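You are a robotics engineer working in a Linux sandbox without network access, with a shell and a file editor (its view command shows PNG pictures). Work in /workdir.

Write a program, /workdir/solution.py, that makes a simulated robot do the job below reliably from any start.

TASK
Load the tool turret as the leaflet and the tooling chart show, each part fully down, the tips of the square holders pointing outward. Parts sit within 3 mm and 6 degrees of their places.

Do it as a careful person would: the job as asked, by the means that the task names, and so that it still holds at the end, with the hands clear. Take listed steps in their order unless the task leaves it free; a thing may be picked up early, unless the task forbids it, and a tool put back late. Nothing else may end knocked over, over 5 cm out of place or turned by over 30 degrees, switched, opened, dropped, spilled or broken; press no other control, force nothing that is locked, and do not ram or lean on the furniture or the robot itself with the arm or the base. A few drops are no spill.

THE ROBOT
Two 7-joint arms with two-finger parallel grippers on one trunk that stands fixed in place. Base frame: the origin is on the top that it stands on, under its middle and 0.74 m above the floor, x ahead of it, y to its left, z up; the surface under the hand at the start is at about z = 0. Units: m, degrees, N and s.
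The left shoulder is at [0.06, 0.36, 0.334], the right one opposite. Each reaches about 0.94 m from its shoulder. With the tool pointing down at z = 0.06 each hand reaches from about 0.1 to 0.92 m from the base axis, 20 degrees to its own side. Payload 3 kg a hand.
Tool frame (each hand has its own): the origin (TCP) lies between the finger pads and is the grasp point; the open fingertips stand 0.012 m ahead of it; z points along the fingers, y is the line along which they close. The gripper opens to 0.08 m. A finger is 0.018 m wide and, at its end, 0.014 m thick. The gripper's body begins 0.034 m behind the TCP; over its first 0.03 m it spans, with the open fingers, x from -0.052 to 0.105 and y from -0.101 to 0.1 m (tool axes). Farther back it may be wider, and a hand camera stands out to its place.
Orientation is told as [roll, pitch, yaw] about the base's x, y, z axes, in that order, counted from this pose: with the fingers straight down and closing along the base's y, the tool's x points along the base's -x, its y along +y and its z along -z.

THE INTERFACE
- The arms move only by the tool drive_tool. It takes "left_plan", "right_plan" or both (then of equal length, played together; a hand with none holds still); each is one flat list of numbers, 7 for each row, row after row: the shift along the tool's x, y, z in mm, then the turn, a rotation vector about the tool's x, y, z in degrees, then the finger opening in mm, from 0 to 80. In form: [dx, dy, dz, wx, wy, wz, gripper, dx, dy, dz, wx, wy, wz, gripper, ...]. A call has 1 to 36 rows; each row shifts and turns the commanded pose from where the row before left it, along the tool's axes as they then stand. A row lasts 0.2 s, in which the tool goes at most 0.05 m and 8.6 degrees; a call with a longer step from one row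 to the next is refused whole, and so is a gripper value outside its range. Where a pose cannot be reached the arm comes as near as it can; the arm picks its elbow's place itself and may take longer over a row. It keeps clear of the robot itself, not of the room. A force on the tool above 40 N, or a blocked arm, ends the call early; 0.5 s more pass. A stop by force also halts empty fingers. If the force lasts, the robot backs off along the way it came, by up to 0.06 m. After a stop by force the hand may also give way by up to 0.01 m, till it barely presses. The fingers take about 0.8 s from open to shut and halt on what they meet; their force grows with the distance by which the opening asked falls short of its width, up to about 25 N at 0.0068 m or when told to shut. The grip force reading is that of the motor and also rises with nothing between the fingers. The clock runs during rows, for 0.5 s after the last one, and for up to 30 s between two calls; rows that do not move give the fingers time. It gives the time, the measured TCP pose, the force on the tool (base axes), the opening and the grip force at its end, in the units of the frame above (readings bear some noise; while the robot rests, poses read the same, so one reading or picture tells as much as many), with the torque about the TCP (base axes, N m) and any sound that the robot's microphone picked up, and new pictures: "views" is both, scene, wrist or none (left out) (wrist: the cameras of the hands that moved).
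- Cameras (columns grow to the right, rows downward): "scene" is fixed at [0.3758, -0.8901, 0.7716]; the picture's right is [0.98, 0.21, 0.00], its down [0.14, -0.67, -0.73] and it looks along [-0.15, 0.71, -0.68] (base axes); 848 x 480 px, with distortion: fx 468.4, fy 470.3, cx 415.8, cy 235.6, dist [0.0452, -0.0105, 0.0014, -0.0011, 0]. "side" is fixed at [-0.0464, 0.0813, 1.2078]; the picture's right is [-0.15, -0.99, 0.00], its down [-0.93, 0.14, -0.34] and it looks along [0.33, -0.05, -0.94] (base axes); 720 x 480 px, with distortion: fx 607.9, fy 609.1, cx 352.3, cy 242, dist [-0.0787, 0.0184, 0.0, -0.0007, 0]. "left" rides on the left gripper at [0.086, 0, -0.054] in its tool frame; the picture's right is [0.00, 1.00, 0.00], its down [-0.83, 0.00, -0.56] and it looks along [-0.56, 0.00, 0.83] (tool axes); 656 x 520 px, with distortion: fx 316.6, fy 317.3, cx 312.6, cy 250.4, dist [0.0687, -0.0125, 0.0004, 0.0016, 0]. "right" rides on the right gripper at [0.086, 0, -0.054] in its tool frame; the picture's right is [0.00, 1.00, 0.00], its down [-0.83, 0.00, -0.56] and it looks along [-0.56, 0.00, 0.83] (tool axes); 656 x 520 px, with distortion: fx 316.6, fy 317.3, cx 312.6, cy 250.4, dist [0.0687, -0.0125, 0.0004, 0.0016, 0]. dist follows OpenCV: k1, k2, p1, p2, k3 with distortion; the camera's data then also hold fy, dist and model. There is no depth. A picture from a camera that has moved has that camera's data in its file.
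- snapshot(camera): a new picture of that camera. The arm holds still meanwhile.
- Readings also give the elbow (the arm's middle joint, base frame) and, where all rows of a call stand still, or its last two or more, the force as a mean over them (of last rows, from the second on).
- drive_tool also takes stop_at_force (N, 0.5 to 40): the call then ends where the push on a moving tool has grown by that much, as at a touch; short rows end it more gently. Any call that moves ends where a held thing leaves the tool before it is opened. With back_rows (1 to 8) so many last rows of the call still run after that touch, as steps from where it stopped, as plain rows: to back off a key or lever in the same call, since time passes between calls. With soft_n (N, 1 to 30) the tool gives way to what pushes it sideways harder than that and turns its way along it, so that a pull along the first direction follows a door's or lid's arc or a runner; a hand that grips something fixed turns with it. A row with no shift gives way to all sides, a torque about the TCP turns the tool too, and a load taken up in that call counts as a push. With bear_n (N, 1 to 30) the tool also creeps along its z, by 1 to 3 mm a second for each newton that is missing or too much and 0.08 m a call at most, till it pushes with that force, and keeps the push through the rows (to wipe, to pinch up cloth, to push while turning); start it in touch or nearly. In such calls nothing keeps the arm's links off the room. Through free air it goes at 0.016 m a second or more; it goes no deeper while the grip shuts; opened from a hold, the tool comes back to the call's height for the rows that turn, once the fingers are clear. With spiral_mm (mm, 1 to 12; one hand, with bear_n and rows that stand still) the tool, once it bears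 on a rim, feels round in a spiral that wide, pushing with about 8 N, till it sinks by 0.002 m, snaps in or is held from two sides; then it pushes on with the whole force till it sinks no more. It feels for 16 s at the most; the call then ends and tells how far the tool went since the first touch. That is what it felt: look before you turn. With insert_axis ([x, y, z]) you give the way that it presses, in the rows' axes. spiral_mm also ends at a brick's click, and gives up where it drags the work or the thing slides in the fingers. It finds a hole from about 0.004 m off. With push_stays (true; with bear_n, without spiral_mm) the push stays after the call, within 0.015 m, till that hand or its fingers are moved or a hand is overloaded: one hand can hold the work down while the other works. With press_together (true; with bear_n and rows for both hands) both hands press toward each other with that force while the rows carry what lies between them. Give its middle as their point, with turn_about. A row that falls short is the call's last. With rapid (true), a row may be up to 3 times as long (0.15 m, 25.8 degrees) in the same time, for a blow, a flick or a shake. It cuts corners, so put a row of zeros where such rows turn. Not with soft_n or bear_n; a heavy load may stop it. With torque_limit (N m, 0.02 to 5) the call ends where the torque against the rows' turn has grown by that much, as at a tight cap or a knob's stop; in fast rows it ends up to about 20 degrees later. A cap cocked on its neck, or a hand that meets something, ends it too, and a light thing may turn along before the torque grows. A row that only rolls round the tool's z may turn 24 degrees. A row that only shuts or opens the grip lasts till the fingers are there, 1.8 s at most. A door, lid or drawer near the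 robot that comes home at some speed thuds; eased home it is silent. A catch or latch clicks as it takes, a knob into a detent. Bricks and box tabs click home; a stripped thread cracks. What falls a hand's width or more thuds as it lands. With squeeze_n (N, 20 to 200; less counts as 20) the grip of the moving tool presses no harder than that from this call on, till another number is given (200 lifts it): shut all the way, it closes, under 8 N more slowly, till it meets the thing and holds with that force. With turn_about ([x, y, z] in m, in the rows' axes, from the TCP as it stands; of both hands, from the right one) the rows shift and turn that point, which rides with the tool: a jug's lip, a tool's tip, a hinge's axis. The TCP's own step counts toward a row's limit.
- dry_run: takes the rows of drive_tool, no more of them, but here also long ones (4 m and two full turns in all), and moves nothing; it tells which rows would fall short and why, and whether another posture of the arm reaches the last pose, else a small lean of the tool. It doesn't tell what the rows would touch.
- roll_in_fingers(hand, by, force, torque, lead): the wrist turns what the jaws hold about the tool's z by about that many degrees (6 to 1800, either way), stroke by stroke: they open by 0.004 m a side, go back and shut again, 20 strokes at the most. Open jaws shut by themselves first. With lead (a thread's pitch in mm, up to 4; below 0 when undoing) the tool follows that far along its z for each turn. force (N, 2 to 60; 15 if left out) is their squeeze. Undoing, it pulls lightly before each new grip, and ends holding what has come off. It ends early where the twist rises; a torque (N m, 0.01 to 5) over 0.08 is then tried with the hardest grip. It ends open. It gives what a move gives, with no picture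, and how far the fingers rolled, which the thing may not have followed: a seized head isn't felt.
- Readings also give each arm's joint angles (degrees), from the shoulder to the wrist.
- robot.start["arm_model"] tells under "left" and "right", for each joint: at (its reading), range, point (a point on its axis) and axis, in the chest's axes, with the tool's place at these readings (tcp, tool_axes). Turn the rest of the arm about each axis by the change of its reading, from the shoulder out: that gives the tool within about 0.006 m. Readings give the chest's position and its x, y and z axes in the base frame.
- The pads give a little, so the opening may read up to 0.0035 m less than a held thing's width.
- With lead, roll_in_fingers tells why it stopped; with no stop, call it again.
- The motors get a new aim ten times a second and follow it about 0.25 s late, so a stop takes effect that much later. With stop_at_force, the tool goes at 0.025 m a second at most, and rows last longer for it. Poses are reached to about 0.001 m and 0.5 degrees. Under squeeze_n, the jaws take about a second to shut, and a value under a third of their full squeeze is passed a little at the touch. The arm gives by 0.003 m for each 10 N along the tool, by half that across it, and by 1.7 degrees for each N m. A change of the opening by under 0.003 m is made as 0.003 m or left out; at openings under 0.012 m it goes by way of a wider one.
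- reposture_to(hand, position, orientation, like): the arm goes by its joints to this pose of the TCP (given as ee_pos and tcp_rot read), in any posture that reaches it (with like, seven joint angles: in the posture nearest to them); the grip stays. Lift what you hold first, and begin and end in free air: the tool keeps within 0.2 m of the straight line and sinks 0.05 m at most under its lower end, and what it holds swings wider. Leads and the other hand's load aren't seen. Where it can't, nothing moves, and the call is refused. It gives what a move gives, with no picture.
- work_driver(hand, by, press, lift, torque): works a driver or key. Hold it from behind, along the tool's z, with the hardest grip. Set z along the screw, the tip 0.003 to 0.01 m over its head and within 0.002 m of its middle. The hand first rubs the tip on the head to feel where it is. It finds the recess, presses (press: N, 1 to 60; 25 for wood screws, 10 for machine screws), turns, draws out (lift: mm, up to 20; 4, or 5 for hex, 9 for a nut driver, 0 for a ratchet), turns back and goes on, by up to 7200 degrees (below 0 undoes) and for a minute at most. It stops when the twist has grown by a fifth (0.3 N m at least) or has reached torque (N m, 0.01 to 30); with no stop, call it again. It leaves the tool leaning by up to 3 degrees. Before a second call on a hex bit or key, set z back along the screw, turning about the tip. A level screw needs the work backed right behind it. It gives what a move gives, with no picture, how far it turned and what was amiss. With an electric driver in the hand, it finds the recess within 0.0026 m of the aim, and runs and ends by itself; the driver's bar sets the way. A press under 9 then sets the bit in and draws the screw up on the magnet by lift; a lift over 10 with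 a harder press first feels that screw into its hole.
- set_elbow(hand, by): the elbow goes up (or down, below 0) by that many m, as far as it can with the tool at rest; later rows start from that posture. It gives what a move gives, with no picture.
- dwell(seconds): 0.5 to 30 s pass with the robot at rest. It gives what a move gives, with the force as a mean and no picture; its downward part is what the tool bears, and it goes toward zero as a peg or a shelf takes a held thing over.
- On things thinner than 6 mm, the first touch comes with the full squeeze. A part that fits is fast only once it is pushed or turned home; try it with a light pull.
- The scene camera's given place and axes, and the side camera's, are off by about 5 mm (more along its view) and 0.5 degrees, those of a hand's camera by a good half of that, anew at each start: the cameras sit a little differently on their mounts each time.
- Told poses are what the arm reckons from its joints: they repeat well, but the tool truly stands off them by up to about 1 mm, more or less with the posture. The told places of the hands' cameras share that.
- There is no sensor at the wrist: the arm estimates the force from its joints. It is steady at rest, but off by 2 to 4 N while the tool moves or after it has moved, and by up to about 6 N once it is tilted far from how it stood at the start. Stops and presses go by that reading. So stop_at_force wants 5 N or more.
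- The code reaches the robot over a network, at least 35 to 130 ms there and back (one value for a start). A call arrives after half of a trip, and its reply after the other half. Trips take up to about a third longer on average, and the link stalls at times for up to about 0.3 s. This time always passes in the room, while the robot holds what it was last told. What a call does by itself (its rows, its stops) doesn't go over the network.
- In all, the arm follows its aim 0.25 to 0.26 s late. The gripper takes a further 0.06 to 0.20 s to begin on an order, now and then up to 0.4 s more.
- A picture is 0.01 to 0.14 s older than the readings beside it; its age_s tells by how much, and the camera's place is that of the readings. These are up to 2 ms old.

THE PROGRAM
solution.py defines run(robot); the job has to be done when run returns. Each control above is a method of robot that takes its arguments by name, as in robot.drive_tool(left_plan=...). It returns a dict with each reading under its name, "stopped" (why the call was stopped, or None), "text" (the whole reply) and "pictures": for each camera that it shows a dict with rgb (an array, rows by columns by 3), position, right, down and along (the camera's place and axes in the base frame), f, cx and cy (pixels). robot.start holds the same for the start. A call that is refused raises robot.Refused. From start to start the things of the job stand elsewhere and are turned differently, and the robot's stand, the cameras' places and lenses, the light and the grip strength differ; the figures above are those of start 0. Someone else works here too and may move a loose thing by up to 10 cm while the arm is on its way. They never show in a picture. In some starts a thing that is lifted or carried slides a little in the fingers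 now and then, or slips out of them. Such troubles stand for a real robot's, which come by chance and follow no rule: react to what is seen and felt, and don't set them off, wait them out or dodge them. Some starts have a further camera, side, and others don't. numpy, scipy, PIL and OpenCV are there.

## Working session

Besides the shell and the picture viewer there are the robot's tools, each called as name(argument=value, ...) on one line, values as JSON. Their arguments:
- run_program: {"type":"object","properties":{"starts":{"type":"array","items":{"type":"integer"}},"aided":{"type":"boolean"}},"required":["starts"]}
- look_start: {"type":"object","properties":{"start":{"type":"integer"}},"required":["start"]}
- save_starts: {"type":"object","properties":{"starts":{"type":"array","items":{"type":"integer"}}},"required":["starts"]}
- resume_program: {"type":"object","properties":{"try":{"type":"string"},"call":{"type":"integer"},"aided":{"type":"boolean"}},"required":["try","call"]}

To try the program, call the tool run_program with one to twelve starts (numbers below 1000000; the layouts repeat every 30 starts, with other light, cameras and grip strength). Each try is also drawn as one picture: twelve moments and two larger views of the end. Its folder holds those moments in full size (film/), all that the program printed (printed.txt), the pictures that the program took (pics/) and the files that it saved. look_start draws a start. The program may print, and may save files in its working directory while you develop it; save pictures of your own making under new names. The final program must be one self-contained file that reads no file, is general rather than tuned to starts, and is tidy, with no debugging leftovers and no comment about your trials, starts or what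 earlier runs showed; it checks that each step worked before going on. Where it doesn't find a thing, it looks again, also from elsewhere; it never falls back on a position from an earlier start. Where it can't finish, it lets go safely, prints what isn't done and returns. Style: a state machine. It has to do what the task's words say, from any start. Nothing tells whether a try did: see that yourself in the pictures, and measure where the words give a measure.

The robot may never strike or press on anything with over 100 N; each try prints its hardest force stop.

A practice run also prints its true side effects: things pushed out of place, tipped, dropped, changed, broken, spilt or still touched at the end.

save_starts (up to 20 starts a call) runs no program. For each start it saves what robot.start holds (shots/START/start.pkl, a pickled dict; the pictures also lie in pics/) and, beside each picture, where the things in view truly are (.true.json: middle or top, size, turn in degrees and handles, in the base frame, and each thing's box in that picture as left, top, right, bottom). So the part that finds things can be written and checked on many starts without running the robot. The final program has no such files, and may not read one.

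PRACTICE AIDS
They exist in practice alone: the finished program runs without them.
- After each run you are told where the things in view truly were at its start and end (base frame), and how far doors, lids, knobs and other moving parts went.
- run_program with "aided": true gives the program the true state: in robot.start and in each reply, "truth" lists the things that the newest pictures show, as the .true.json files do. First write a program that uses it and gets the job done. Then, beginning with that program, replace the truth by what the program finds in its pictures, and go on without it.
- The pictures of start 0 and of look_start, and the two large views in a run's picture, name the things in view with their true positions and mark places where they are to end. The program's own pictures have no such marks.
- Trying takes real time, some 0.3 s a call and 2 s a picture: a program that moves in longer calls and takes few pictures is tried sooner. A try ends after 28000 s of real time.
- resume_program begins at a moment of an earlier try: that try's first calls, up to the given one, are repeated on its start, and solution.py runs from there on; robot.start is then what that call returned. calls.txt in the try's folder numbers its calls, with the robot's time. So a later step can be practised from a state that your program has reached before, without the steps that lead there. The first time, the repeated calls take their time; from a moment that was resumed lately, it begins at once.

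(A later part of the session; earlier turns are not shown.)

```bash
cd /workdir; cat src/p4_vision.py src/p5_scene.py
```

```text
# ------------------------------------------------------------------------------------ vision

# Ranges of lightness, warmth and greenness: logarithms, against a grey as light as the bench.
COLOURS = {"any": ((-9, 9), (-9, 9), (-9, 9)),
           "bench": ((-1.3, 0.6), (-0.52, -0.21), (-0.1, 0.1)),
           "black": ((-9, -0.25), (-0.21, 0.35), (-0.15, 0.15)),
           "dark": ((-9, -1.0), (-0.36, 0.35), (-0.2, 0.2)),
           "sheen": ((-1.2, 0.05), (-0.15, 0.1), (-0.08, 0.06)),
           "grey": ((-0.6, 0.6), (-0.21, 0.06), (-0.08, 0.06)),
           "metal": ((-1.3, 2), (-0.21, 0.11), (-0.08, 0.06)),
           "steel": ((-0.8, 2), (-0.27, 0.14), (-0.08, 0.06)),
           "cream": ((-0.9, 1.1), (0.12, 0.36), (0.02, 0.13)),
           "paper": ((0.15, 1.2), (0.0, 0.15), (-0.04, 0.04)),
           "red": ((-9, 2), (0.35, 9), (-9, -0.18)),
           "gold": ((-1.7, 2), (0.42, 9), (0.04, 9)),
           "brown": ((-9, 0.0), (0.08, 9), (-0.05, 9)),
           "blue": ((-2, 2), (-9, -0.62), (-0.15, 0.25))}
SHADES = np.array([(1 / 3, 1 / 3, 1 / 3), (1, 0, -1), (-0.5, 1, -0.5)], np.float32)
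BENCH_TINT = np.exp([-0.178, 0, 0.178])

# The ways in which a pose may change, as shifts and turns of a telling size.
ON_THE_LEVEL = np.diag([1, 1, 0, 0, 0, 20.0])[[0, 1, 5]]
ANY_WAY = np.diag([1, 1, 1, 30, 30, 30.0])


@functools.cache
def flag(colours):
    """The bits that stand for the colours named."""
    return np.uint16(sum(1 << list(COLOURS).index(name) for name in colours.split()))


def moved(pose, pivot, six):
    """The pose after a turn about its point `pivot` and a shift, both along the base's axes."""
    change = twist(six)
    place = (pose[..., :3, :3] @ pivot + pose[..., :3, 3])
    return frame(place) @ change @ frame(-place) @ pose


def paint(solids, cameras, rays):
    """Depth and colour flag of the nearest solid along the rays of the cameras."""
    depth, flags = np.float32(np.inf), np.uint16(0)
    for solid in solids:
        entry = solid.entry(cameras, rays)
        depth, flags = np.minimum(depth, entry), np.where(entry < depth, flag(solid.colour), flags)
    return depth, flags


class View:
    """An undistorted picture of a hand camera, without what the arms hide."""

    def __init__(self, arm, other, picture):
        self.arm, self.tool = arm, arm.pose
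        axes = np.column_stack([picture[key] for key in ("right", "down", "along")])
        self.told = frame(picture["position"], Rotation.from_matrix(axes).as_matrix())
        self.focal = np.array([picture["f"], picture.get("fy", picture["f"])])
        self.centre = np.array([picture["cx"], picture["cy"]])
        lens = np.vstack([np.c_[np.diag(self.focal), self.centre], Z])
        rgb = np.asarray(picture["rgb"], np.uint8)
        self.size = np.array(rgb.shape[1::-1])
        source = cv2.initUndistortRectifyMap(lens, np.array(picture.get("dist", [0] * 5), float), None, lens,
                                             rgb.shape[1::-1], cv2.CV_32FC2)[0]
        self.rgb = cv2.remap(rgb, source, None, cv2.INTER_CUBIC)
        hidden = ((source < 2) | (source > self.size - 3)).any(2).astype(np.uint8)
        hidden[[0, -1]] = hidden[:, [0, -1]] = 1
        self.fingers = Kind("fingers", fingers(arm.opening))
        for solid in self.fingers.solids * (not arm.load) + [box(-0.024, 0.024, -0.1, 0.1, -0.036, -0.0345)]:
            corners = cv2.convexHull(self.project(apply(arm.pose, solid.vertices)).astype(np.int32))
            cv2.fillConvexPoly(hidden, corners, 1)
        balls = np.vstack([arm.balls(arm.joints)[:21], other.balls(other.joints)])
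        for ball, radius in zip(balls, np.r_[BALL_RADII[:21], BALL_RADII]):
            rim = ball + radius * SPHERE
            if self.depth(rim).min() > 0.03:
                cv2.fillConvexPoly(hidden, cv2.convexHull(self.project(rim).astype(np.int32)), 1)
        self.open = cv2.dilate(hidden, np.ones((7, 7))) == 0
        self.flags = self.shades = None

    @property
    def pose(self):
        return self.told @ self.arm.mount

    def develop(self):
        """Sorts the pixels into colours, by the camera's white balance."""
        image = cv2.GaussianBlur(self.rgb.astype(np.float32), (0, 0), 0.7) / self.arm.white.astype(np.float32)
        shades = np.log(cv2.GaussianBlur(image, (0, 0), 0.7) + 0.04) @ SHADES.T
        self.flags = np.zeros(self.open.shape, np.uint16)
        for name, ranges in COLOURS.items():
            low, high = np.array(ranges, float).T
            self.flags[self.open & (cv2.inRange(shades, low, high) > 0)] |= flag(name)
        self.shades = image @ (SHADES.T * np.float32([1, 1.5, 1.5]))

    def depth(self, points):
        return (points - self.pose[:3, 3]) @ self.pose[:3, 2]

    def project(self, points):
        pose = self.pose
        local = (points - pose[:3, 3]) @ pose[:3, :3]
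        return local[..., :2] / np.maximum(local[..., 2:], 0.005) * self.focal + self.centre

    def rays(self, pixels):
        return np.vstack([((pixels - self.centre) / self.focal).T, np.ones(len(pixels))]).astype(np.float32)

    def flags_at(self, pixels):
        """Colour flags; 0 where the picture shows nothing."""
        u, v = np.moveaxis(np.clip(pixels + 0.5, 0, self.size - 1).astype(int), -1, 0)
        return self.flags[v, u]

    def across(self, things, pixels):
        """The things that may show at these pixels, each with the camera's pose in its frame."""
        for thing in things + [Thing(self.fingers, self.tool)]:
            corners = apply(thing.pose, thing.kind.vertices)
            depths, outline = self.depth(corners), self.project(corners)
            if depths.max() > 0 and (depths.min() < 0.01 or ((outline.max(0) > pixels.min(0) - 5)
                                                             & (outline.min(0) < pixels.max(0) + 5)).all()):
                yield thing, inverse(thing.pose) @ self.pose

    def expect(self, things, pixels):
        """Depth and colour flag that the things would give at these pixels."""
        rays = self.rays(pixels)
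        depth, flags = np.full(len(pixels), np.inf), np.full(len(pixels), flag("any"))
        for thing, camera in self.across(things, pixels):
            entry, colour = paint(thing.kind.solids + thing.kind.faces, camera, rays)
            colour = flag("any") if thing.kind in BOARDS else colour
            depth, flags = np.minimum(depth, entry), np.where(entry < depth, colour, flags)
        return depth, flags

    def shows(self, thing, things):
        """Whether a good share of the thing is seen, from near enough and steeply enough to place it."""
        sight = self.pose[:3, 3] - thing.middle
        if sight @ sight > 0.65 * sight[2]:
            return False
        corners = thing.kind.vertices
        points = apply(thing.pose, corners[corners[:, 2] > 0.4 * thing.kind.length])
        pixels, depths = self.project(points), self.depth(points)
        hiding = self.expect([other for other in things if other is not thing], pixels)[0]
        return ((self.flags_at(pixels) > 0) & (depths > 0.03) & (hiding > depths - 0.003)).mean() > 0.4

    def outline(self, thing, things):
        """Points (in the thing's frame) on its visible edges, their normals in the picture, their colours."""
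        found = []
        for solid in thing.kind.solids + thing.kind.faces:
            corners = apply(thing.pose, solid.vertices)
            if self.depth(corners).min() < 0.02:
                continue
            pixels = self.project(corners)
            loop = cv2.convexHull(pixels.astype(np.float32), returnPoints=False)[:, 0]
            loop = np.r_[loop, loop[0]]
            sides = np.diff(pixels[loop], axis=0)
            run = np.r_[0, np.cumsum(norm(sides))]
            at = np.arange(1.0, run[-1], max(3, run[-1] / 90))
            side = sides[np.searchsorted(run, at) - 1]
            found.append(np.column_stack([*(np.interp(at, run, values) for values in solid.vertices[loop].T),
                                          side[:, ::-1] * (1, -1) / norm(side)[:, None], at * 0 + flag(solid.colour)]))
        found = np.vstack(found + [np.zeros((0, 6))])
        found = found[self.flags_at(self.project(apply(thing.pose, found[:, :3]))) > 0]
        if len(found):
            points = apply(thing.pose, found[:, :3])
            pixels, limit = self.project(points), self.depth(points) - 0.001
            visible = np.ones(len(found), bool)
            for other, camera in self.across([thing] + [other for other in things if other is not thing], pixels):
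                for solid in other.kind.solids:
                    visible &= solid.entry(camera, self.rays(pixels), -0.0005 if other is thing else 0.0005) > limit
            found = found[visible]
        return found[:, :3], found[:, 3:5], found[:, 5].astype(np.uint16)


class Edges:
    """The edges that a view shows near the outline of a thing."""

    def __init__(self, view, thing, things, reach):
        self.view = view
        self.points, self.normals, colours = view.outline(thing, things)
        reach = max(2.0, reach * view.focal[0] / max(view.depth(thing.middle), 0.05))
        offsets = np.arange(-int(2 * reach) - 3, int(2 * reach) + 4) / 2
        pixels = view.project(apply(thing.pose, self.points))
        lines = pixels[:, None] + offsets[:, None] * self.normals[:, None]
        along = (self.normals[:, ::-1] * (1, -1))[:, None]
        shades = sum(ndimage.map_coordinates(view.shades, np.broadcast_arrays(
            *np.moveaxis(lines + k * along, -1, 0)[::-1, ..., None], np.arange(3)), order=1, mode="nearest")
            for k in (-1, 0, 1)) / 3
        slopes = norm(shades[:, 2:] - shades[:, :-2])
        before, slope, after = slopes[:, :-2], slopes[:, 1:-1], slopes[:, 2:]
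        inside, outside = (view.flags_at(lines[:, 2:-2] + k * self.normals[:, None]) for k in (-2, 2))
        strength = slope / (shades[:, 2:-2, 0] + 0.15)
        likeness = ((slope >= before) & (slope > after) & (inside > 0) & (outside > 0) & (strength > 0.035)
                    ) * np.where(inside & colours[:, None], 1, 0.3)
        merit = likeness * np.where(outside & colours[:, None], 0.5, 1) * np.sqrt(strength) * np.exp(-(offsets[2:-2] / reach) ** 2)
        best = np.arange(len(pixels)), merit.argmax(1)
        peak = (after - before)[best] / np.maximum(2 * (2 * slope - before - after)[best], 1e-6)
        self.found = pixels + (offsets[2:-2][best[1]] + np.clip(peak, -0.5, 0.5) / 2)[:, None] * self.normals
        self.weights = (merit[best] > 0) * np.minimum(strength[best] / 0.12, 1)
        self.likeness, self.slack = likeness[best], reach / 4

    def errors(self, pose):
        """How many pixels the edges lie outside the outline of the thing at that pose."""
        return ((self.found - self.view.project(apply(pose, self.points))) * self.normals).sum(1)


def adjust(edges, poses, count):
    """Parameters, of about unit size, for which poses(parameters) make the outlines meet the edges."""
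    def errors(parameters):
        return np.concatenate([edge.errors(pose) for edge, pose in zip(edges, poses(parameters))])
    weights = np.concatenate([edge.weights for edge in edges])
    slack = np.concatenate([edge.weights * 0 + edge.slack for edge in edges])
    parameters = np.zeros(count)
    start = errors(parameters)
    slopes = np.column_stack([errors(step) - start for step in np.eye(count) * 0.01]) / 0.01
    for _ in range(8):
        weighted = slopes.T * weights / (1 + ((start + slopes @ parameters) / slack) ** 2)
        parameters = -np.linalg.solve(weighted @ slopes + 2 * np.eye(count), weighted @ start)
    return parameters


def fit(thing, views, things, ways, reach=0.004):
    """Moves the thing in the given ways onto its edges; tells what share of its outline is on one."""
    for reach in np.geomspace(reach, 0.001, 4 + int(reach / 0.008))[:-1].tolist() + [0.001] * 2:
        edges = [Edges(view, thing, things, reach) for view in views]
        def posed(parameters):
            return moved(thing.pose, thing.kind.middle, 0.004 * parameters @ ways)
        thing.pose = posed(adjust(edges, lambda parameters: itertools.repeat(posed(parameters)), len(ways)))
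    met = np.concatenate([edge.weights * edge.likeness * np.exp(-edge.errors(thing.pose) ** 2 / 2) for edge in edges])
    return met.sum() / (len(met) + 5)


class Patch:
    """The colours that a view shows around a place, and how far known things account for them."""

    def __init__(self, view, place, radius, grain, things):
        rim = np.clip(view.project(place + 1.1 * radius * SPHERE), 0, view.size)
        stride = grain * view.focal[0] / view.depth(place)
        pixels = np.stack(np.meshgrid(*map(np.arange, rim.min(0), rim.max(0), (stride, stride))), -1).reshape(-1, 2)
        rays, local = view.rays(pixels).T, apply(inverse(view.pose), place[None])
        pixels = pixels[(norm(np.cross(rays, local)) < radius * norm(rays)) & (view.flags_at(pixels) > 0)]
        self.camera, self.rays, self.flags = view.pose, view.rays(pixels), view.flags_at(pixels)
        self.depth, expected = view.expect(things, pixels) if len(pixels) else (np.zeros(0), self.flags)
        self.explained = np.float32((self.flags & expected > 0) * np.where(expected == flag("any"), 0.7, 1))

    def tally(self, solids, poses):
        """For each pose: how many samples it covers, matches in colour, and takes from known things."""
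        depth, flags = paint(solids, inverse(poses) @ self.camera, self.rays)
        covered = depth < self.depth
        return np.array([covered.sum(-1), (covered & (flags & self.flags > 0)).sum(-1),
                         covered @ self.explained])


class Evidence:
    """Weighs poses of things near a place against the nearest views that show it."""

    def __init__(self, views, place, radius, grain, things, count):
        around = place + min(radius / 2, 0.15) * SPHERE
        shown = {view: (view.flags_at(view.project(around)) > 0).mean() for view in views if view.depth(place) > 0.04}
        self.views = sorted((view for view in shown if shown[view] > 0.3),
                            key=lambda view: norm(view.pose[:3, 3] - place) / shown[view])[:count]
        self.patches = [Patch(view, place, radius, grain, things) for view in self.views]
        self.grain = grain

    def weigh(self, solids, poses):
        """The area that poses would newly explain, the share of it in their own area, and their colour match."""
        covered, matched, taken = sum((patch.tally(solids, poses) for patch in self.patches), np.zeros((3, len(poses))))
        return ((matched - taken - 0.15 * (covered - matched)) * self.grain ** 2,
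                (matched - taken) / (covered + 8), matched / (covered + 8))

    def climb(self, kind, poses, ways, step, chance):
        """The best pose that random steps of dwindling length lead to from the given ones."""
        for keep in (6, 4, 3, 2, 2, 2, 1, 1, 1, 1):
            changes = chance.normal(0, step, (len(poses), 8 + 16 // len(poses), len(ways))) @ ways
< truncated lines 268-363 >
....bench = Thing(Kind("bench", [box(x0 + 0.015, x1 - 0.015, y0 + 0.015, y1 - 0.015, -0.001, 0, "bench")]))
        self.things.append(Thing(Kind("back wall", [box(x1, x1 + 0.1, y0, y1, 0, 0.9)])))

    def level(self, place):
        """The height of the bench, or of the turret or stand on it, under the place."""
        above = frame((*place[:2], 0.2), DOWN)
        return max([0] + [0.2 - float(paint(thing.kind.solids, inverse(thing.pose) @ above, np.float32(Z[:, None]))[0][0])
                          for thing in self.all(TURRET, HOLDER_STAND, TOOL_STAND)])

    def leads(self, kind, views):
        """The likeliest places for the key solid of a thing of that kind."""
        heights = [0.012, 0.028, 0.044, 0.06, 0.078] if kind in PARTS else [min(kind.length, DECK) - 0.002]
        blur = np.clip(kind.key.radius * 0.4, CELL * 0.6, 0.035)
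        votes = self.votes(views, kind.key.colour.split()[0], heights, blur) * (self.bench.kind.key.sideways(GROUND) < 0)
        best = votes.max(0)
        peaks = (best == ndimage.maximum_filter(best, int(3 * blur / CELL) + 3)) & (best > 0.18)
        places = np.c_[GROUND[peaks], np.array(heights)[votes.argmax(0)[peaks]]]
        return places[np.argsort(-best[peaks])[:12]]

    def evidence(self, kind, views, place, spread, ignored=(), fineness=1):
        grain = np.sqrt(kind.size * min(kind.key.radius, kind.size)) / 9 / fineness
        return Evidence(views, place, kind.size + spread, grain, self.scenery(*ignored), 5 if kind.size < 0.045 else 8)

    def match(self, thing, views):
        """The share of the thing's area in the views that has its colours; 1 if none shows it."""
        evidence = self.evidence(thing.kind, views, thing.middle, 0.003, [thing])
        return evidence.weigh(thing.kind.solids, thing.pose[None])[2][0] if evidence.views else 1

    def guesses(self, kind, views, place):
        """Things of that kind near the place, one for each way to rest that the colours speak for."""
        spread = max(0.012, kind.size * 0.4)
        evidence = self.evidence(kind, views, place, spread + norm(kind.key.middle - kind.middle))
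        level = self.level(place) if kind in PARTS else 0
        poses = []
        for axes in kind.rests:
            upright = abs(axes[2, 2]) > 0.99
            yaws = np.arange(1 if upright and kind.symmetric else 12) * np.pi / 6
            if kind in BOARDS:
                yaws = np.linspace(-0.5, 0.5, 12)
            ways = ON_THE_LEVEL * (1, 1, 1, 1, 1, 0.035 / kind.size)
            poses.append(evidence.climb(kind, kind.resting(place[:2], turn(2, yaws) @ axes, level),
                                        ways[:2] if len(yaws) == 1 else ways, spread / 1.5, self.chance))
            if evidence.weigh(kind.solids, poses[0][None])[1][0] > 0.8:
                break
        gains, supports, _ = evidence.weigh(kind.solids, np.array(poses))
        things = [Thing(kind, pose) for pose, gain, support in zip(poses, gains, supports)
                  if gain > 0.5 * gains.max() and support > 0.2]
        for thing in things:
            if thing.axis[2] > 0.99:
                self.choose_spin(thing, views, {TURRET: 8, SQUARE: 4}.get(kind, 1))
        return things

    def choose_spin(self, thing, views, count):
        """Picks the best of so many turns of the thing about its own axis."""
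        if count > 1:
            poses = thing.pose @ spun(np.arange(count) * 2 * np.pi / count)
            evidence = self.evidence(thing.kind, views, thing.middle, 0.02, [thing], 3)
            thing.pose = poses[evidence.weigh(thing.kind.solids + thing.kind.faces, poses)[0].argmax()]

    def judge(self, thing, views, ways=ON_THE_LEVEL):
        """Fits the thing to its edges in the views, and tells how well they bear it out."""
        views = self.evidence(thing.kind, views, thing.middle, 0.01, [thing]).views
        if not views:
            return Verdict(0, 0, 0, 0)
        edges = fit(thing, views, self.things, ways, 0.04 if thing.kind in BOARDS else 0.003 + 0.05 * thing.kind.size)
        evidence = self.evidence(thing.kind, views, thing.middle, 0.003, [thing], 1.5)
        return Verdict(*np.ravel(evidence.weigh(thing.kind.solids + thing.kind.faces, thing.pose[None])), edges)

    def overlaps(self, thing):
        points = apply(thing.pose, thing.kind.surface if thing.kind in PARTS else thing.kind.middle[None])
        return any((other.distance(points) < -0.004).mean() > 0.15 for other in self.without(thing))

    def search_furniture(self, views):
        for kinds in ([TURRET], BOARDS, [HOLDER_STAND], [TOOL_STAND]):
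            self.search_at_rest(kinds, views)

    def search_parts(self, views):
        self.search_sockets(views, [DRILL, BORING_BAR, REAMER], TOOL_STAND)
        for kinds in ([ROUND, SQUARE], [STOP], [STOPPER], [SLEEVE], [DRILL], [BORING_BAR, REAMER]):
            self.search_sockets(views, kinds, TURRET, ROUND, SLEEVE, HOLDER_STAND, TOOL_STAND)
            self.search_at_rest(kinds, views)

    def search_at_rest(self, kinds, views):
        """Follows the leads for missing things that look alike, and shares them out among the kinds."""
        wanted = [kind for kind in kinds for _ in range(self.missing()[kind])]
        kinds, known, finds = list(dict.fromkeys(wanted)), list(self.things), []
        for place in itertools.chain(*(self.leads(kind, views) for kind in kinds)):
            if len(finds) > len(wanted) + 1 or min(thing.distance(place[None])[0] for thing in self.things) < 0.003:
                continue
            near = self.evidence(kinds[0], views, place, 0.02).views
            find = {}
            for thing in itertools.chain(*(self.guesses(kind, near, place) for kind in kinds)):
                verdict = self.judge(thing, near)
                trace("lead", thing, verdict)
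                worth = verdict.gain * verdict.edges ** 2 * (1.1 if thing.axis[2] > 0.99 else 1)
                if verdict.convincing and not self.overlaps(thing) and worth > find.get(thing.kind, [0])[0]:
                    find[thing.kind] = worth, thing
            if find:
                finds.append(find)
                self.things.append(max(find.values(), key=lambda option: option[0])[1])
        self.things[:] = known
        for thing in share_out(finds, wanted):
            self.things.append(thing)
            self.settle(thing, views)

    def settle(self, thing, views):
        """Fits a thing at rest to its edges; a part is let lean where that fits clearly better."""
        level, rest = self.judge(thing, views), thing.pose
        evidence = self.evidence(thing.kind, views, thing.middle, 0.006, [thing], 1.5)
        if thing.kind not in PARTS or len(evidence.views) < 2:
            return level
        thing.pose = evidence.climb(thing.kind, rest[None], ANY_WAY * (1, 1, 1, 2, 2, 1), 0.002, self.chance)
        leaning = self.judge(thing, views, ANY_WAY)
        trace("settle", thing, level, leaning)
        if angle_between(thing.axis, rest[:3, 2]) > rad(5) and leaning.edges > level.edges + 0.04:
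            return leaning
        thing.pose = rest
        return level

    def is_free(self, host, socket):
        mouth = apply(host.pose, np.array([(socket.x, socket.y, socket.top - 0.003)]))
        return all(thing.distance(mouth)[0] > 0 for thing in self.without(host))

    def carries(self, host):
        """Whether a part sits in one of the host's sockets."""
        return not all(self.is_free(host, socket) for socket in host.kind.sockets)

    def free_seats(self, kind, *hosts):
        """The poses of a part of that kind in the free sockets of upright things of the hosts' kinds."""
        return [host.seat(socket, kind) for host in self.all(*hosts) if host.axis[2] > 0.99
                for socket in host.kind.sockets if fits(kind, socket) and self.is_free(host, socket)]

    def search_sockets(self, views, kinds, *hosts):
        """Looks for missing parts of these kinds in the sockets of the hosts."""
        wanted = [kind for kind in kinds for _ in range(self.missing()[kind])]
        finds = defaultdict(dict)
        for kind in dict.fromkeys(wanted):
            for seat in self.free_seats(kind, *hosts):
                thing = Thing(kind, seat)
                if self.match(thing, views) < 0.45:
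                    continue
                self.choose_spin(thing, views, 1 if kind.symmetric else 24)
                verdict = self.judge(thing, views, 0.3 * ON_THE_LEVEL)
                trace("socket", thing, verdict)
                if verdict.match > 0.5 and verdict.edges > 0.3:
                    thing.pose = frame(seat[:3, 3], thing.pose[:3, :3])
                    finds[tuple(seat[:2, 3].round(2))][kind] = verdict.match * verdict.edges, thing
        self.things += share_out(list(finds.values()), wanted)

    def calibrate(self, views):
        """Finds how each hand camera sits on its mount, from what the views show of turret and stands."""
        marks = self.all(TURRET, HOLDER_STAND, TOOL_STAND)
        scale = np.r_[[0.004] * 3, [0.008] * 3]
        for reach in (0.006, 0.005, 0.003, 0.002, 0.001):
            pairs = [(view, thing) for view in views for thing in marks
                     if view.depth(thing.middle) > 0.05 and view.flags_at(view.project(thing.middle))]
            edges = [Edges(view, thing, self.things, reach) for view, thing in pairs]
            mounts = [arm.mount for arm in self.arms]

            def posed(parameters):
                for arm, mount, change in zip(self.arms, mounts, parameters[:12].reshape(2, 6)):
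                    arm.mount = mount @ twist(change * scale)
                return {thing: moved(thing.pose, thing.kind.middle, 0.004 * change @ ON_THE_LEVEL)
                        for thing, change in zip(marks, parameters[12:].reshape(-1, 3))}

            def poses(parameters):
                new = posed(parameters)
                return [new[thing] for _, thing in pairs]

            for thing, pose in posed(adjust(edges, poses, 12 + 3 * len(marks))).items():
                thing.pose = pose

    def prop_boards(self, views):
        for board in self.all(*BOARDS):
            self.judge(board, views)
            self.things.append(Thing(prop(board.kind), board.pose))


    def placed(self):
        """The parts that sit in their places, by job."""
        placed = {}
        for turret, job in itertools.product(self.all(TURRET), JOBS):
            seat = loaded(turret, placed)[job].pose
            placed.update((job, part) for part in self.all(job[0]) if sits(part, seat))
        return placed

    def confirm(self, thing, views):
        """Tells whether the thing is still there, and corrects its pose; a seated part can only spin."""
        before, middle, seated = thing.pose, thing.middle, thing in self.placed().values()
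        verdict = self.judge(thing, views)
        trace("confirm", thing, verdict, before)
        sights = middle - np.array([view.pose[:3, 3] for view in views])
        aside = (norm(np.cross(sights, thing.middle - middle)) / norm(sights)).max()
        there = verdict.plausible and not (seated and aside > 0.0035)
        if seated or not there:
            thing.pose = before @ spun(there * rotvec((inverse(before) @ thing.pose)[:3, :3])[2])
        return there

    def gone(self, view):
        """The loose things that are plainly not where the view should show them."""
        return [thing for thing in self.all(*PARTS, HOLDER_STAND, TOOL_STAND)
                if view.depth(thing.middle) < 0.35 and view.shows(thing, self.things)
                and self.match(thing, [view]) < 0.3 and not self.confirm(thing, [view])]

    def review(self, views):
        """Forgets the loose things that the views show to be gone, and searches for all that is missing."""
        for kind in [*PARTS][::-1] + [HOLDER_STAND, TOOL_STAND]:
            for thing in self.all(kind):
                showing = [view for view in views if view.shows(thing, self.things)]
                if showing and not self.carries(thing) and not self.confirm(thing, showing):
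                    self.things.remove(thing)
        self.search_furniture(views)
        self.search_parts(views)

    def upside_down(self, thing, view):
        """Whether the thing is a stopper whose flange lies toward the end that was taken for its foot."""
        if thing.kind is not STOPPER:
            return False
        pin, flange = Thing(PIN, thing.pose), Thing(FLANGE, thing.pose)
        ways = ANY_WAY[:3] if abs(thing.axis[2]) > 0.99 else ANY_WAY
        for reach in (0.002, 0.0015, 0.001, 0.0007, 0.0007):
            def poses(parameters):
                changes = 0.004 * parameters[1:] @ ways
                return (moved(pin.pose, PIN.middle, changes),
                        moved(flange.pose, PIN.middle, changes) @ frame(0.004 * parameters[0] * Z))
            edges = [Edges(view, piece, self.without(thing) + [pin, flange], reach) for piece in (pin, flange)]
            pin.pose, flange.pose = poses(adjust(edges, poses, len(ways) + 1))
        offset = (inverse(pin.pose) @ flange.pose)[2, 3]
        trace("flange", thing, offset)
        return -0.0015 < offset < -0.0002

    def register(self, view, load):
        """Corrects the place of a view by the turret in it; tells by how much its told place was off."""
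        turret = self.all(TURRET)[0]
        seen = Thing(TURRET, turret.pose)
        edges = fit(seen, [view], self.without(turret) + [load], ANY_WAY[:3], 0.003)
        error = seen.middle - turret.middle
        trace("register", error, edges)
        if edges < 0.2 or norm(error) > 0.004:
            return np.zeros(3)
        view.told, view.tool = shifted(view.told, -error), shifted(view.tool, -error)
        return error

    def measure(self, load, view):
        """Finds how the load lies in the fingers, between which it can slide and tip; tells whether it did."""
        x, y, z = view.tool[:3, :3].T
        held, slid = (Thing(load.kind, view.tool @ load.pose) for _ in range(2))
        upward = np.cross(y, held.middle - view.pose[:3, 3])
        verdict = self.judge(held, [view], np.array([np.r_[y, 0 * y], np.r_[upward / norm(upward), 0 * y]]))
        trace("measure", held, verdict, view.tool @ load.pose)
        ways = np.array([np.r_[x, 0 * x], np.r_[z, 0 * z], np.r_[0 * y, 30 * y]])
        if verdict.edges < 0.4:
            slid.pose = shifted(slid.pose, y * (y @ (held.middle - slid.middle)))
            evidence = self.evidence(load.kind, [view], slid.middle, 0.02, fineness=1.5)
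            slid.pose = evidence.climb(load.kind, slid.pose[None], ways, 0.006, self.chance)
            other = self.judge(slid, [view], ways)
            trace("measure", slid, other, held.pose)
            if other.edges > verdict.edges + 0.25:
                held, verdict = slid, other
        if verdict.plausible:
            load.pose = inverse(view.tool) @ held.pose
        return verdict.plausible
```

```bash
cd /workdir; tail -n 12 src/p4_vision.py; head -n 95 src/p5_scene.py
```

```text
                (matched - taken) / (covered + 8), matched / (covered + 8))

    def climb(self, kind, poses, ways, step, chance):
        """The best pose that random steps of dwindling length lead to from the given ones."""
        for keep in (6, 4, 3, 2, 2, 2, 1, 1, 1, 1):
            changes = chance.normal(0, step, (len(poses), 8 + 16 // len(poses), len(ways))) @ ways
            changes[:, 0] = 0
            tries = moved(poses[:, None], kind.key.middle, changes)
            gains = self.weigh(kind.solids + kind.faces[:2] * (kind in PARTS), tries.reshape(-1, 4, 4))[0].reshape(len(poses), -1)
            poses = tries[np.arange(len(poses)), gains.argmax(1)][np.argsort(-gains.max(1))[:keep]]
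            step *= 0.76
        return poses[0]


# --------------------------------------------------------------------- what is on the bench

CELL = 0.005
GROUND = np.moveaxis(np.mgrid[-0.15:0.9:CELL, -1.0:1.0:CELL], 0, -1)


class Verdict(namedtuple("Verdict", "gain support match edges")):
    """The area that a thing newly explains; the shares of its area that it does, and that have its colours;
    and the share of its outline that lies on edges."""

    @property
    def convincing(self):
        return self.support > 0.25 and self.match > 0.6 and self.edges > 0.28

    @property
    def plausible(self):
        return self.match > 0.25 and self.edges > 0.26


def share_out(finds, wanted):
    """The things that suit the wanted kinds best, one of each find: {kind: (worth, thing)}."""
    worths = np.reshape([[find.get(kind, [0])[0] for kind in wanted] for find in finds], (len(finds), len(wanted)))
    return [finds[row][wanted[column]][1] for row, column in zip(*linear_sum_assignment(worths, maximize=True))
            if worths[row, column] > 0]


class Scene:
    """The things that are known, and the search for them in the views."""

    def __init__(self, arms):
        self.arms = arms
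        self.things = [Thing(MAST)] + [Thing(FOOT, frame(arm.shoulder * (1, 1, 0))) for arm in arms]
        self.bench = None
        self.chance = np.random.default_rng(0)

    def all(self, *kinds):
        return [thing for thing in self.things if thing.kind in kinds]

    def without(self, *things):
        return [thing for thing in self.things if thing not in things]

    def scenery(self, *ignored):
        return self.without(*ignored) + ([self.bench] if self.bench else [])

    def missing(self):
        return PARTS + FURNITURE - Counter(thing.kind for thing in self.things)

    def balance(self, views):
        """Takes each camera's white balance from the commonest colour on the bench before the robot."""
        places = at_height(np.mgrid[0.05:0.55:0.01, -0.45:0.45:0.01].reshape(2, -1).T, 0)
        for arm in self.arms:
            samples = []
            for view in (view for view in views if view.arm is arm):
                u, v = np.clip(view.project(places), 0, view.size - 1).astype(int).T
                samples.append(cv2.blur(view.rgb, (5, 5))[v, u][view.open[v, u]])
            samples = np.vstack(samples) + 1.0
            warmth = np.log(samples[:, 0] / samples[:, 2])
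            counts, bounds = np.histogram(warmth, 100)
            commonest = bounds[ndimage.gaussian_filter1d(counts * 1.0, 1).argmax():][:2].mean()
            arm.white = np.median(samples[abs(warmth - commonest) < 0.07], 0) / BENCH_TINT
        for view in views:
            view.develop()

    def votes(self, views, colour, heights, blur):
        """For cells at these heights: how much of what is seen there has the colour, with no known cause."""
        seen, agreed = np.zeros((2, len(heights), GROUND.size // 2), np.float32)
        for view in views:
            coarse = np.moveaxis(np.mgrid[0:view.size[0] + 4:4, 0:view.size[1] + 4:4], 0, -1)
            depth, expected = (values.reshape(coarse.shape[:2]) for values in view.expect(self.scenery(), coarse.reshape(-1, 2)))
            for layer, height in enumerate(heights):
                places = at_height(GROUND.reshape(-1, 2), height)
                pixels = view.project(places)
                shown = np.flatnonzero(view.flags_at(pixels))
                flags, cells = view.flags_at(pixels[shown]), tuple((pixels[shown] / 4 + 0.5).astype(int).T)
                clear = depth[cells] > view.depth(places[shown])
                news = (flags & expected[cells] == 0) | (self.bench is None)
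                seen[layer, shown] += clear & (news | (expected[cells] != flag("any")))
                agreed[layer, shown] += clear & news & (flags & flag(colour) > 0)
        seen, agreed = ndimage.gaussian_filter(np.reshape([seen, agreed], (2, -1, *GROUND.shape[:2])), blur / CELL, axes=(2, 3))
        return agreed / (seen + 0.5)

    def find_bench(self, views):
        top = ndimage.binary_opening(self.votes(views, "bench", [0], CELL)[0] > 0.35, iterations=4)
        labels = ndimage.label(top)[0]
        if not labels.any():
            raise Trouble("the bench is not to be seen")
        (x0, y0), (x1, y1) = np.percentile(GROUND[labels == np.bincount(labels[top]).argmax()], (0, 100), 0)
        self.bench = Thing(Kind("bench", [box(x0 + 0.015, x1 - 0.015, y0 + 0.015, y1 - 0.015, -0.001, 0, "bench")]))
        self.things.append(Thing(Kind("back wall", [box(x1, x1 + 0.1, y0, y1, 0, 0.9)])))

    def level(self, place):
        """The height of the bench, or of the turret or stand on it, under the place."""
        above = frame((*place[:2], 0.2), DOWN)
```

```bash
cd /workdir; cat src/p8_looking.py src/p9_machine.py
```

```text
# ----------------------------------------------------------------------------------- looking

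# The survey's camera places (x, y toward the arm's own side, z), with yaw and dip in degrees.
SURVEY = np.array([(0.2, -0.03, 0.42, -20, 80), (0.22, 0.2, 0.42, -40, 88), (0.33, 0.08, 0.46, 0, 90),
                   (0.44, 0.15, 0.5, 90, 88), (0.44, 0.58, 0.5, 90, 88), (0.34, 0.4, 0.46, 0, 90),
                   (0.18, 0.6, 0.44, 35, 88), (0.3, 0.72, 0.44, 0, 88)])
UNSEEN = Thing(Kind("all that may stand on the bench",
                    [box(0.17, 0.8, -1, 1, 0, 0.27), box(-0.1, 0.2, -1, 1, 0, 0.13), box(0.76, 0.9, -1, 1, 0, 0.9)]))


class Eyes:
    """Takes the hand cameras to where they see what is asked."""

    def __init__(self, planner):
        self.planner, self.rig, self.scene = planner, planner.rig, planner.scene

    def snap(self, arm):
        view = View(arm, self.rig.other(arm), self.rig.robot.snapshot(camera=arm.name)["pictures"][arm.name])
        if arm.white is not None:
            view.develop()
        trace("snap", view, self.scene)
        return view

    def tour(self, arm, shots):
        """A view for each shot that the arm can get to; a shot is a list of tool poses, the best first."""
        self.rig.park(self.rig.other(arm))
        views = []
        for tools in shots:
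            stance = self.planner.viewpoint(arm, tools)
            with contextlib.suppress(NoWay):
                if stance:
                    self.rig.travel(arm, stance.hover)
                    views.append(self.snap(arm))
        return views

    def everywhere(self, scatter=0.0):
        """Views of the whole bench, from the survey's places or scattered about them."""
        views = []
        for arm in self.rig.arms:
            places = SURVEY + scatter * self.scene.chance.normal(0, (0.05, 0.05, 0.03, 30, 8), SURVEY.shape)
            views += self.tour(arm, [looking(np.array([x, y * arm.side, z]), 0, rad(yaw * arm.side), rad(dip))
                                     for x, y, z, yaw, dip in places])
        return views

    def around(self, place, distance, arm=None):
        """Views of a place from three sides, by the given arm or the nearer one."""
        arm = arm or min(self.rig.arms, key=lambda arm: norm(arm.shoulder - place))
        heading = np.arctan2(*(place - arm.shoulder)[1::-1]) + self.scene.chance.normal(0, 0.15)
        return self.tour(arm, [[looking(place, distance * far, heading + rad(side + swing), rad(dip))
                                for far in (1, 1.3) for dip in (58, 72) for swing in (0, 20, -20)]
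                               for side in (-80, 0, 80)])


# ------------------------------------------------------------------------- the state machine

State = enum.Enum("State", "SURVEY CHOOSE APPROACH NUDGE GRIP LIFT CARRY ALIGN LOWER RELEASE "
                           "RECOVER REVIEW INSPECT LET_GO DONE")
UPSIDE_DOWN = frame(Z * STOPPER.length, turn(0, np.pi))
MOST_TROUBLES, MOST_CARRIES, MOST_SEARCHES = 30, 45, 3


class Loader:
    """Each state is the method of that name; it checks its own result and returns the next state."""

    def __init__(self, robot):
        self.rig = Rig(robot)
        self.scene = self.rig.scene
        self.planner = Planner(self.rig)
        self.eyes = Eyes(self.planner)
        self.arm = self.rig.arms[0]
        self.plan = None                                  # the carry in hand
        self.target = None                                # the tool pose that the hand is making for
        self.doubt = None                                 # the place to look at after a trouble
        self.doubted = set()                              # things that were missed once, and looked for since
        self.troubles = self.carries = self.searches = self.attempts = 0
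        self.inspected = False

    def run(self):
        state = State.SURVEY
        while state is not State.DONE:
            try:
                trace("state", state.name)
                state = getattr(self, state.name.lower())()
            except (Trouble, self.rig.robot.Refused) as trouble:
                print(f"{state.name.lower()}: {trouble}")
                self.troubles += 1
                if state in (State.GRIP, State.NUDGE):
                    self.planner.failed.append(self.target)
                state = (State.DONE if state is State.LET_GO else
                         State.RECOVER if self.troubles < MOST_TROUBLES else State.LET_GO)
        placed = self.scene.placed()
        undone = [f"{kind.name} in station {station}" for kind, station in JOBS if (kind, station) not in placed]
        print("Not done: " + ", ".join(undone) if undone else "The turret is loaded.")

    def survey(self):
        """Finds all things, and how the cameras sit on the hands."""
        self.scene.things[:] = self.scene.all(MAST, FOOT) + [UNSEEN]
        for arm in self.rig.arms:
            self.rig.rise(arm, 0.34 - arm.pose[2, 3])
        views = self.eyes.everywhere(scatter=min(self.troubles, 1))
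        self.scene.things.remove(UNSEEN)
        self.scene.balance(views)
        self.scene.find_bench(views)
        self.scene.search_furniture(views)
        if any(self.scene.missing()[kind] for kind in (TURRET, *BOARDS)):
            self.scene.bench = None
            raise Trouble("the turret or a board is not to be seen")
        self.scene.calibrate(views)
        self.scene.prop_boards(views)
        self.scene.search_parts(views)
        hub = self.scene.all(TURRET)[0].middle
        for arm in self.rig.arms[::-1]:
            views += self.eyes.around(hub, 0.22, arm)
        self.scene.calibrate(views)
        for part in self.scene.all(*PARTS):
            self.scene.confirm(part, views)
        self.doubt = hub
        return State.REVIEW if self.scene.missing() else State.CHOOSE

    def choose(self):
        """Plans the next carry for the first step of the leaflet that is not done."""
        placed = self.scene.placed()
        steps = [[job for job in step if job not in placed] for step in STEPS]
        if not any(steps):
            return State.LET_GO if self.inspected else State.INSPECT
        self.plan = self.planner.next_carry(next(filter(None, steps)), placed)
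        trace("plan", self.plan)
        if self.plan and self.carries < MOST_CARRIES:
            self.arm, self.inspected = self.plan.arm, False
            return State.APPROACH
        self.searches += 1
        self.doubt = None
        for arm in self.rig.arms:
            arm.barred.clear()
        return State.REVIEW if self.searches <= MOST_SEARCHES and not self.plan else State.LET_GO

    def sight(self, view):
        """Checks the part before the hand and its neighbours; tells by how far the aim had to change."""
        part, before = self.plan.part, self.plan.part.pose
        missed = [part] if view.shows(part, self.scene.things) and not self.scene.confirm(part, [view]) else []
        for thing in missed + self.scene.gone(view):
            if thing not in self.doubted:
                self.doubted.add(thing)
                self.doubt = thing.middle
                raise Trouble(f"a {thing.kind.name} is not where it was")
        aim, self.target = self.target, part.pose @ inverse(before) @ self.target
        return norm(self.target[:3, 3] - aim[:3, 3])

    def approach(self):
        """Brings the open hand over the part, and looks whether it is still there."""
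        arm, part = self.arm, self.plan.part
        self.target, self.doubt = self.plan.pick.tool, part.middle
        self.rig.park(self.rig.other(arm))
        width = self.plan.width
        self.rig.set_fingers(arm, opening_for(self.target, width, self.scene.without(part)) if width else 2 * PLAY)
        try:
            self.rig.travel(arm, self.plan.pick.hover)
        except NoWay:
            return State.CHOOSE
        self.carries += 1
        if self.sight(self.eyes.snap(arm)) > 0.004:
            return State.CHOOSE
        return State.GRIP if width else State.NUDGE

    def nudge(self):
        """Comes down behind a part that is hemmed in and pushes it gently toward the open; then seeks it anew."""
        arm, part, push = self.arm, self.plan.part, self.plan.goal
        self.planner.nudged.append(part.middle)
        self.rig.glide(arm, shifted(self.target, RISE * Z))
        self.rig.glide(arm, self.target, 0.005, force=7)
        self.rig.feel(arm, shifted(self.target, push), 0.004, 7)
        self.scene.things.remove(part)
        self.doubt = part.middle + (arm.pose - self.target)[:3, 3]
        self.rig.rise(arm, RISE)
        return State.REVIEW

    def grip(self):
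        """Comes down round the part, shuts the fingers and checks their opening."""
        arm, part = self.arm, self.plan.part
        self.rig.glide(arm, shifted(self.target, RISE * Z))
        self.rig.glide(arm, self.target, 0.005, force=7)
        view = self.eyes.snap(arm)
        correction = self.sight(view)
        if self.scene.upside_down(part, view):
            part.pose = part.pose @ UPSIDE_DOWN
            self.rig.rise(arm, RISE)
            return State.CHOOSE
        if correction > 0.001:
            self.rig.glide(arm, self.target, 0.003, force=7)
        opening = arm.asked
        self.rig.set_fingers(arm, 0)
        trace("grip", part, self.plan.width, arm.opening)
        self.scene.things.remove(part)
        if not -0.0035 < arm.opening - self.plan.width < 0.002:
            self.rig.set_fingers(arm, opening)
            raise Trouble(f"the fingers did not close on the {part.kind.name}")
        arm.load, self.attempts = Thing(part.kind, inverse(self.target) @ part.pose), 0
        return State.LIFT

    def lift(self):
        """Lifts the part clear and looks how it lies in the fingers."""
        arm, part = self.arm, self.plan.part
        self.rig.rise(arm, RISE)
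        self.check_hold()
        view = self.eyes.snap(arm)
        self.scene.measure(arm.load, view)
        if self.scene.upside_down(Thing(part.kind, view.tool @ arm.load.pose), view):
            part.pose, arm.load.pose = part.pose @ UPSIDE_DOWN, arm.load.pose @ UPSIDE_DOWN
        return State.CARRY

    def carry(self):
        """Takes the load over its goal; failing that, over a place where it can be set aside."""
        arm, plan = self.arm, self.plan
        self.attempts += 1
        goals = itertools.chain([plan.goal] * (self.attempts < 5), self.planner.rests(plan.part), [plan.part.pose])
        for goal in goals:
            for _ in range(3):
                stance = self.planner.set_down(arm, goal)
                if not stance:
                    break
                with contextlib.suppress(NoWay):
                    self.rig.travel(arm, stance.hover)
                    self.plan = plan._replace(goal=stance.tool @ arm.load.pose, job=plan.job if goal is plan.goal else None)
                    return State.ALIGN
        raise Trouble(f"there is no place for the {plan.part.kind.name}")

    def aim(self):
        """Sees where the load is in the fingers and where its seat is; tells by how far the aim changed."""
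        arm, goal = self.arm, self.plan.goal
        self.check_hold()
        before, view = goal @ inverse(arm.load.pose), self.eyes.snap(arm)
        error = np.zeros(3)
        if self.plan.job:
            error = self.scene.register(view, Thing(arm.load.kind, view.tool @ arm.load.pose))
        self.scene.measure(arm.load, view)
        self.target = shifted(goal @ inverse(arm.load.pose), error)
        return norm(apply(self.target, BODY_POINTS) - apply(before, BODY_POINTS)).max()

    def align(self):
        """Brings the load in line with its goal, just above where it will first touch."""
        arm = self.arm
        if self.aim() > 0.008 and self.attempts < 7:
            return State.CARRY
        heights = np.arange(0, RISE, 0.002)
        gaps = clearance(self.scene.things, apply(shifted(self.plan.goal, heights[:, None] * Z), arm.load.kind.shank.vertices))
        near = heights[min(np.argmax(gaps > 0.008) or len(heights), len(heights) - 1)]
        self.rig.glide(arm, shifted(self.target, RISE * Z))
        self.rig.glide(arm, shifted(self.target, near * Z), 0.005, force=8)
        self.aim()
        self.rig.glide(arm, shifted(self.target, near * Z), 0.003)
        return State.LOWER

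    def lower(self):
        """Presses the load lightly home, and feels for the hole if it stops on the rim."""
        arm = self.arm
        short = self.press()
        if short > 0.003 and self.plan.job:
            down = (-arm.pose[2, :3]).tolist()
            self.rig.command("drive_tool", **{f"{arm.name}_plan": [0.0] * 14}, bear_n=8, spiral_mm=4, insert_axis=down)
            short = self.press()
        if short > 0.003 and self.attempts < 7:
            raise Trouble(f"the {arm.load.kind.name} stops {short * 1000:.0f} mm short")
        return State.RELEASE

    def press(self):
        """Goes straight down until the load bears; tells how far it is from being fully down."""
        arm = self.arm
        self.check_hold()
        stopped = self.rig.feel(arm, shifted(arm.pose, (self.target[2, 3] - 0.002 - arm.pose[2, 3]) * Z), 0.0025, 10 if self.plan.job else 7)
        trace("lower", stopped, arm.pose[2, 3] - self.target[2, 3], arm.force)
        self.check_hold()
        return arm.pose[2, 3] - self.target[2, 3]

    def release(self):
        """Lets go, rises, and looks whether the part stays as it was set."""
        arm, part = self.arm, self.plan.part
        self.rig.set_fingers(arm, opening_for(arm.pose, round(arm.opening, 3), self.scene.things))
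        arm.load, part.pose = None, self.plan.goal
        self.doubt = part.middle
        self.scene.things.append(part)
        self.planner.shifts[part] += not self.plan.job
        self.doubted.discard(part)
        self.rig.rise(arm, RISE)
        view = self.eyes.snap(arm)
        if self.plan.job:
            self.scene.register(view, part)
        return State.CHOOSE if view.shows(part, self.scene.things) and self.scene.confirm(part, [view]) else State.REVIEW

    def holds(self):
        return self.arm.load is not None and self.arm.opening > 0.008

    def check_hold(self):
        if not self.holds():
            raise Trouble(f"the {self.arm.load.kind.name} slipped out")

    def recover(self):
        """Gets the hand clear after a trouble; a part that is still held is carried on."""
        arm = self.arm
        if self.scene.bench is None:
            return State.SURVEY
        if self.holds():
            self.rig.rise(arm, 0.14 - (arm.pose @ arm.load.pose)[2, 3])
            self.scene.measure(arm.load, self.eyes.snap(arm))
            return State.CARRY
        if arm.load:
            arm.load, self.doubt = None, arm.pose[:3, 3] * (1, 1, 0)
        self.rig.rise(arm, 0.22 - arm.pose[2, 3])
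        return State.REVIEW

    def review(self):
        """Looks again where there is doubt, and over the whole bench if something stays missing."""
        views = []
        if self.doubt is not None:
            views = self.eyes.around(self.doubt, 0.28)
            self.scene.review(views)
        if self.scene.missing() or not views:
            self.scene.review(views + self.eyes.everywhere(scatter=1))
        trace("review", self.scene)
        return State.CHOOSE

    def inspect(self):
        """Looks at the loaded turret from all sides."""
        hub = self.scene.all(TURRET)[0].middle + 0.05 * Z
        self.scene.review([view for arm in self.rig.arms for view in self.eyes.around(hub, 0.28, arm)])
        self.inspected = True
        return State.CHOOSE

    def let_go(self):
        """Sets down what is still held, and takes both hands away."""
        arm = self.arm
        if self.holds():
            self.rig.feel(arm, shifted(arm.pose, -arm.pose[2, 3] * Z), 0.005, 7)
            self.rig.set_fingers(arm, arm.opening + 2 * PLAY)
        arm.load = None
        for arm in (arm, self.rig.other(arm)):
            self.rig.rise(arm, 0.22 - arm.pose[2, 3])
            with contextlib.suppress(NoWay):
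                self.rig.park(arm)
        return State.DONE


def run(robot):
    Loader(robot).run()
```

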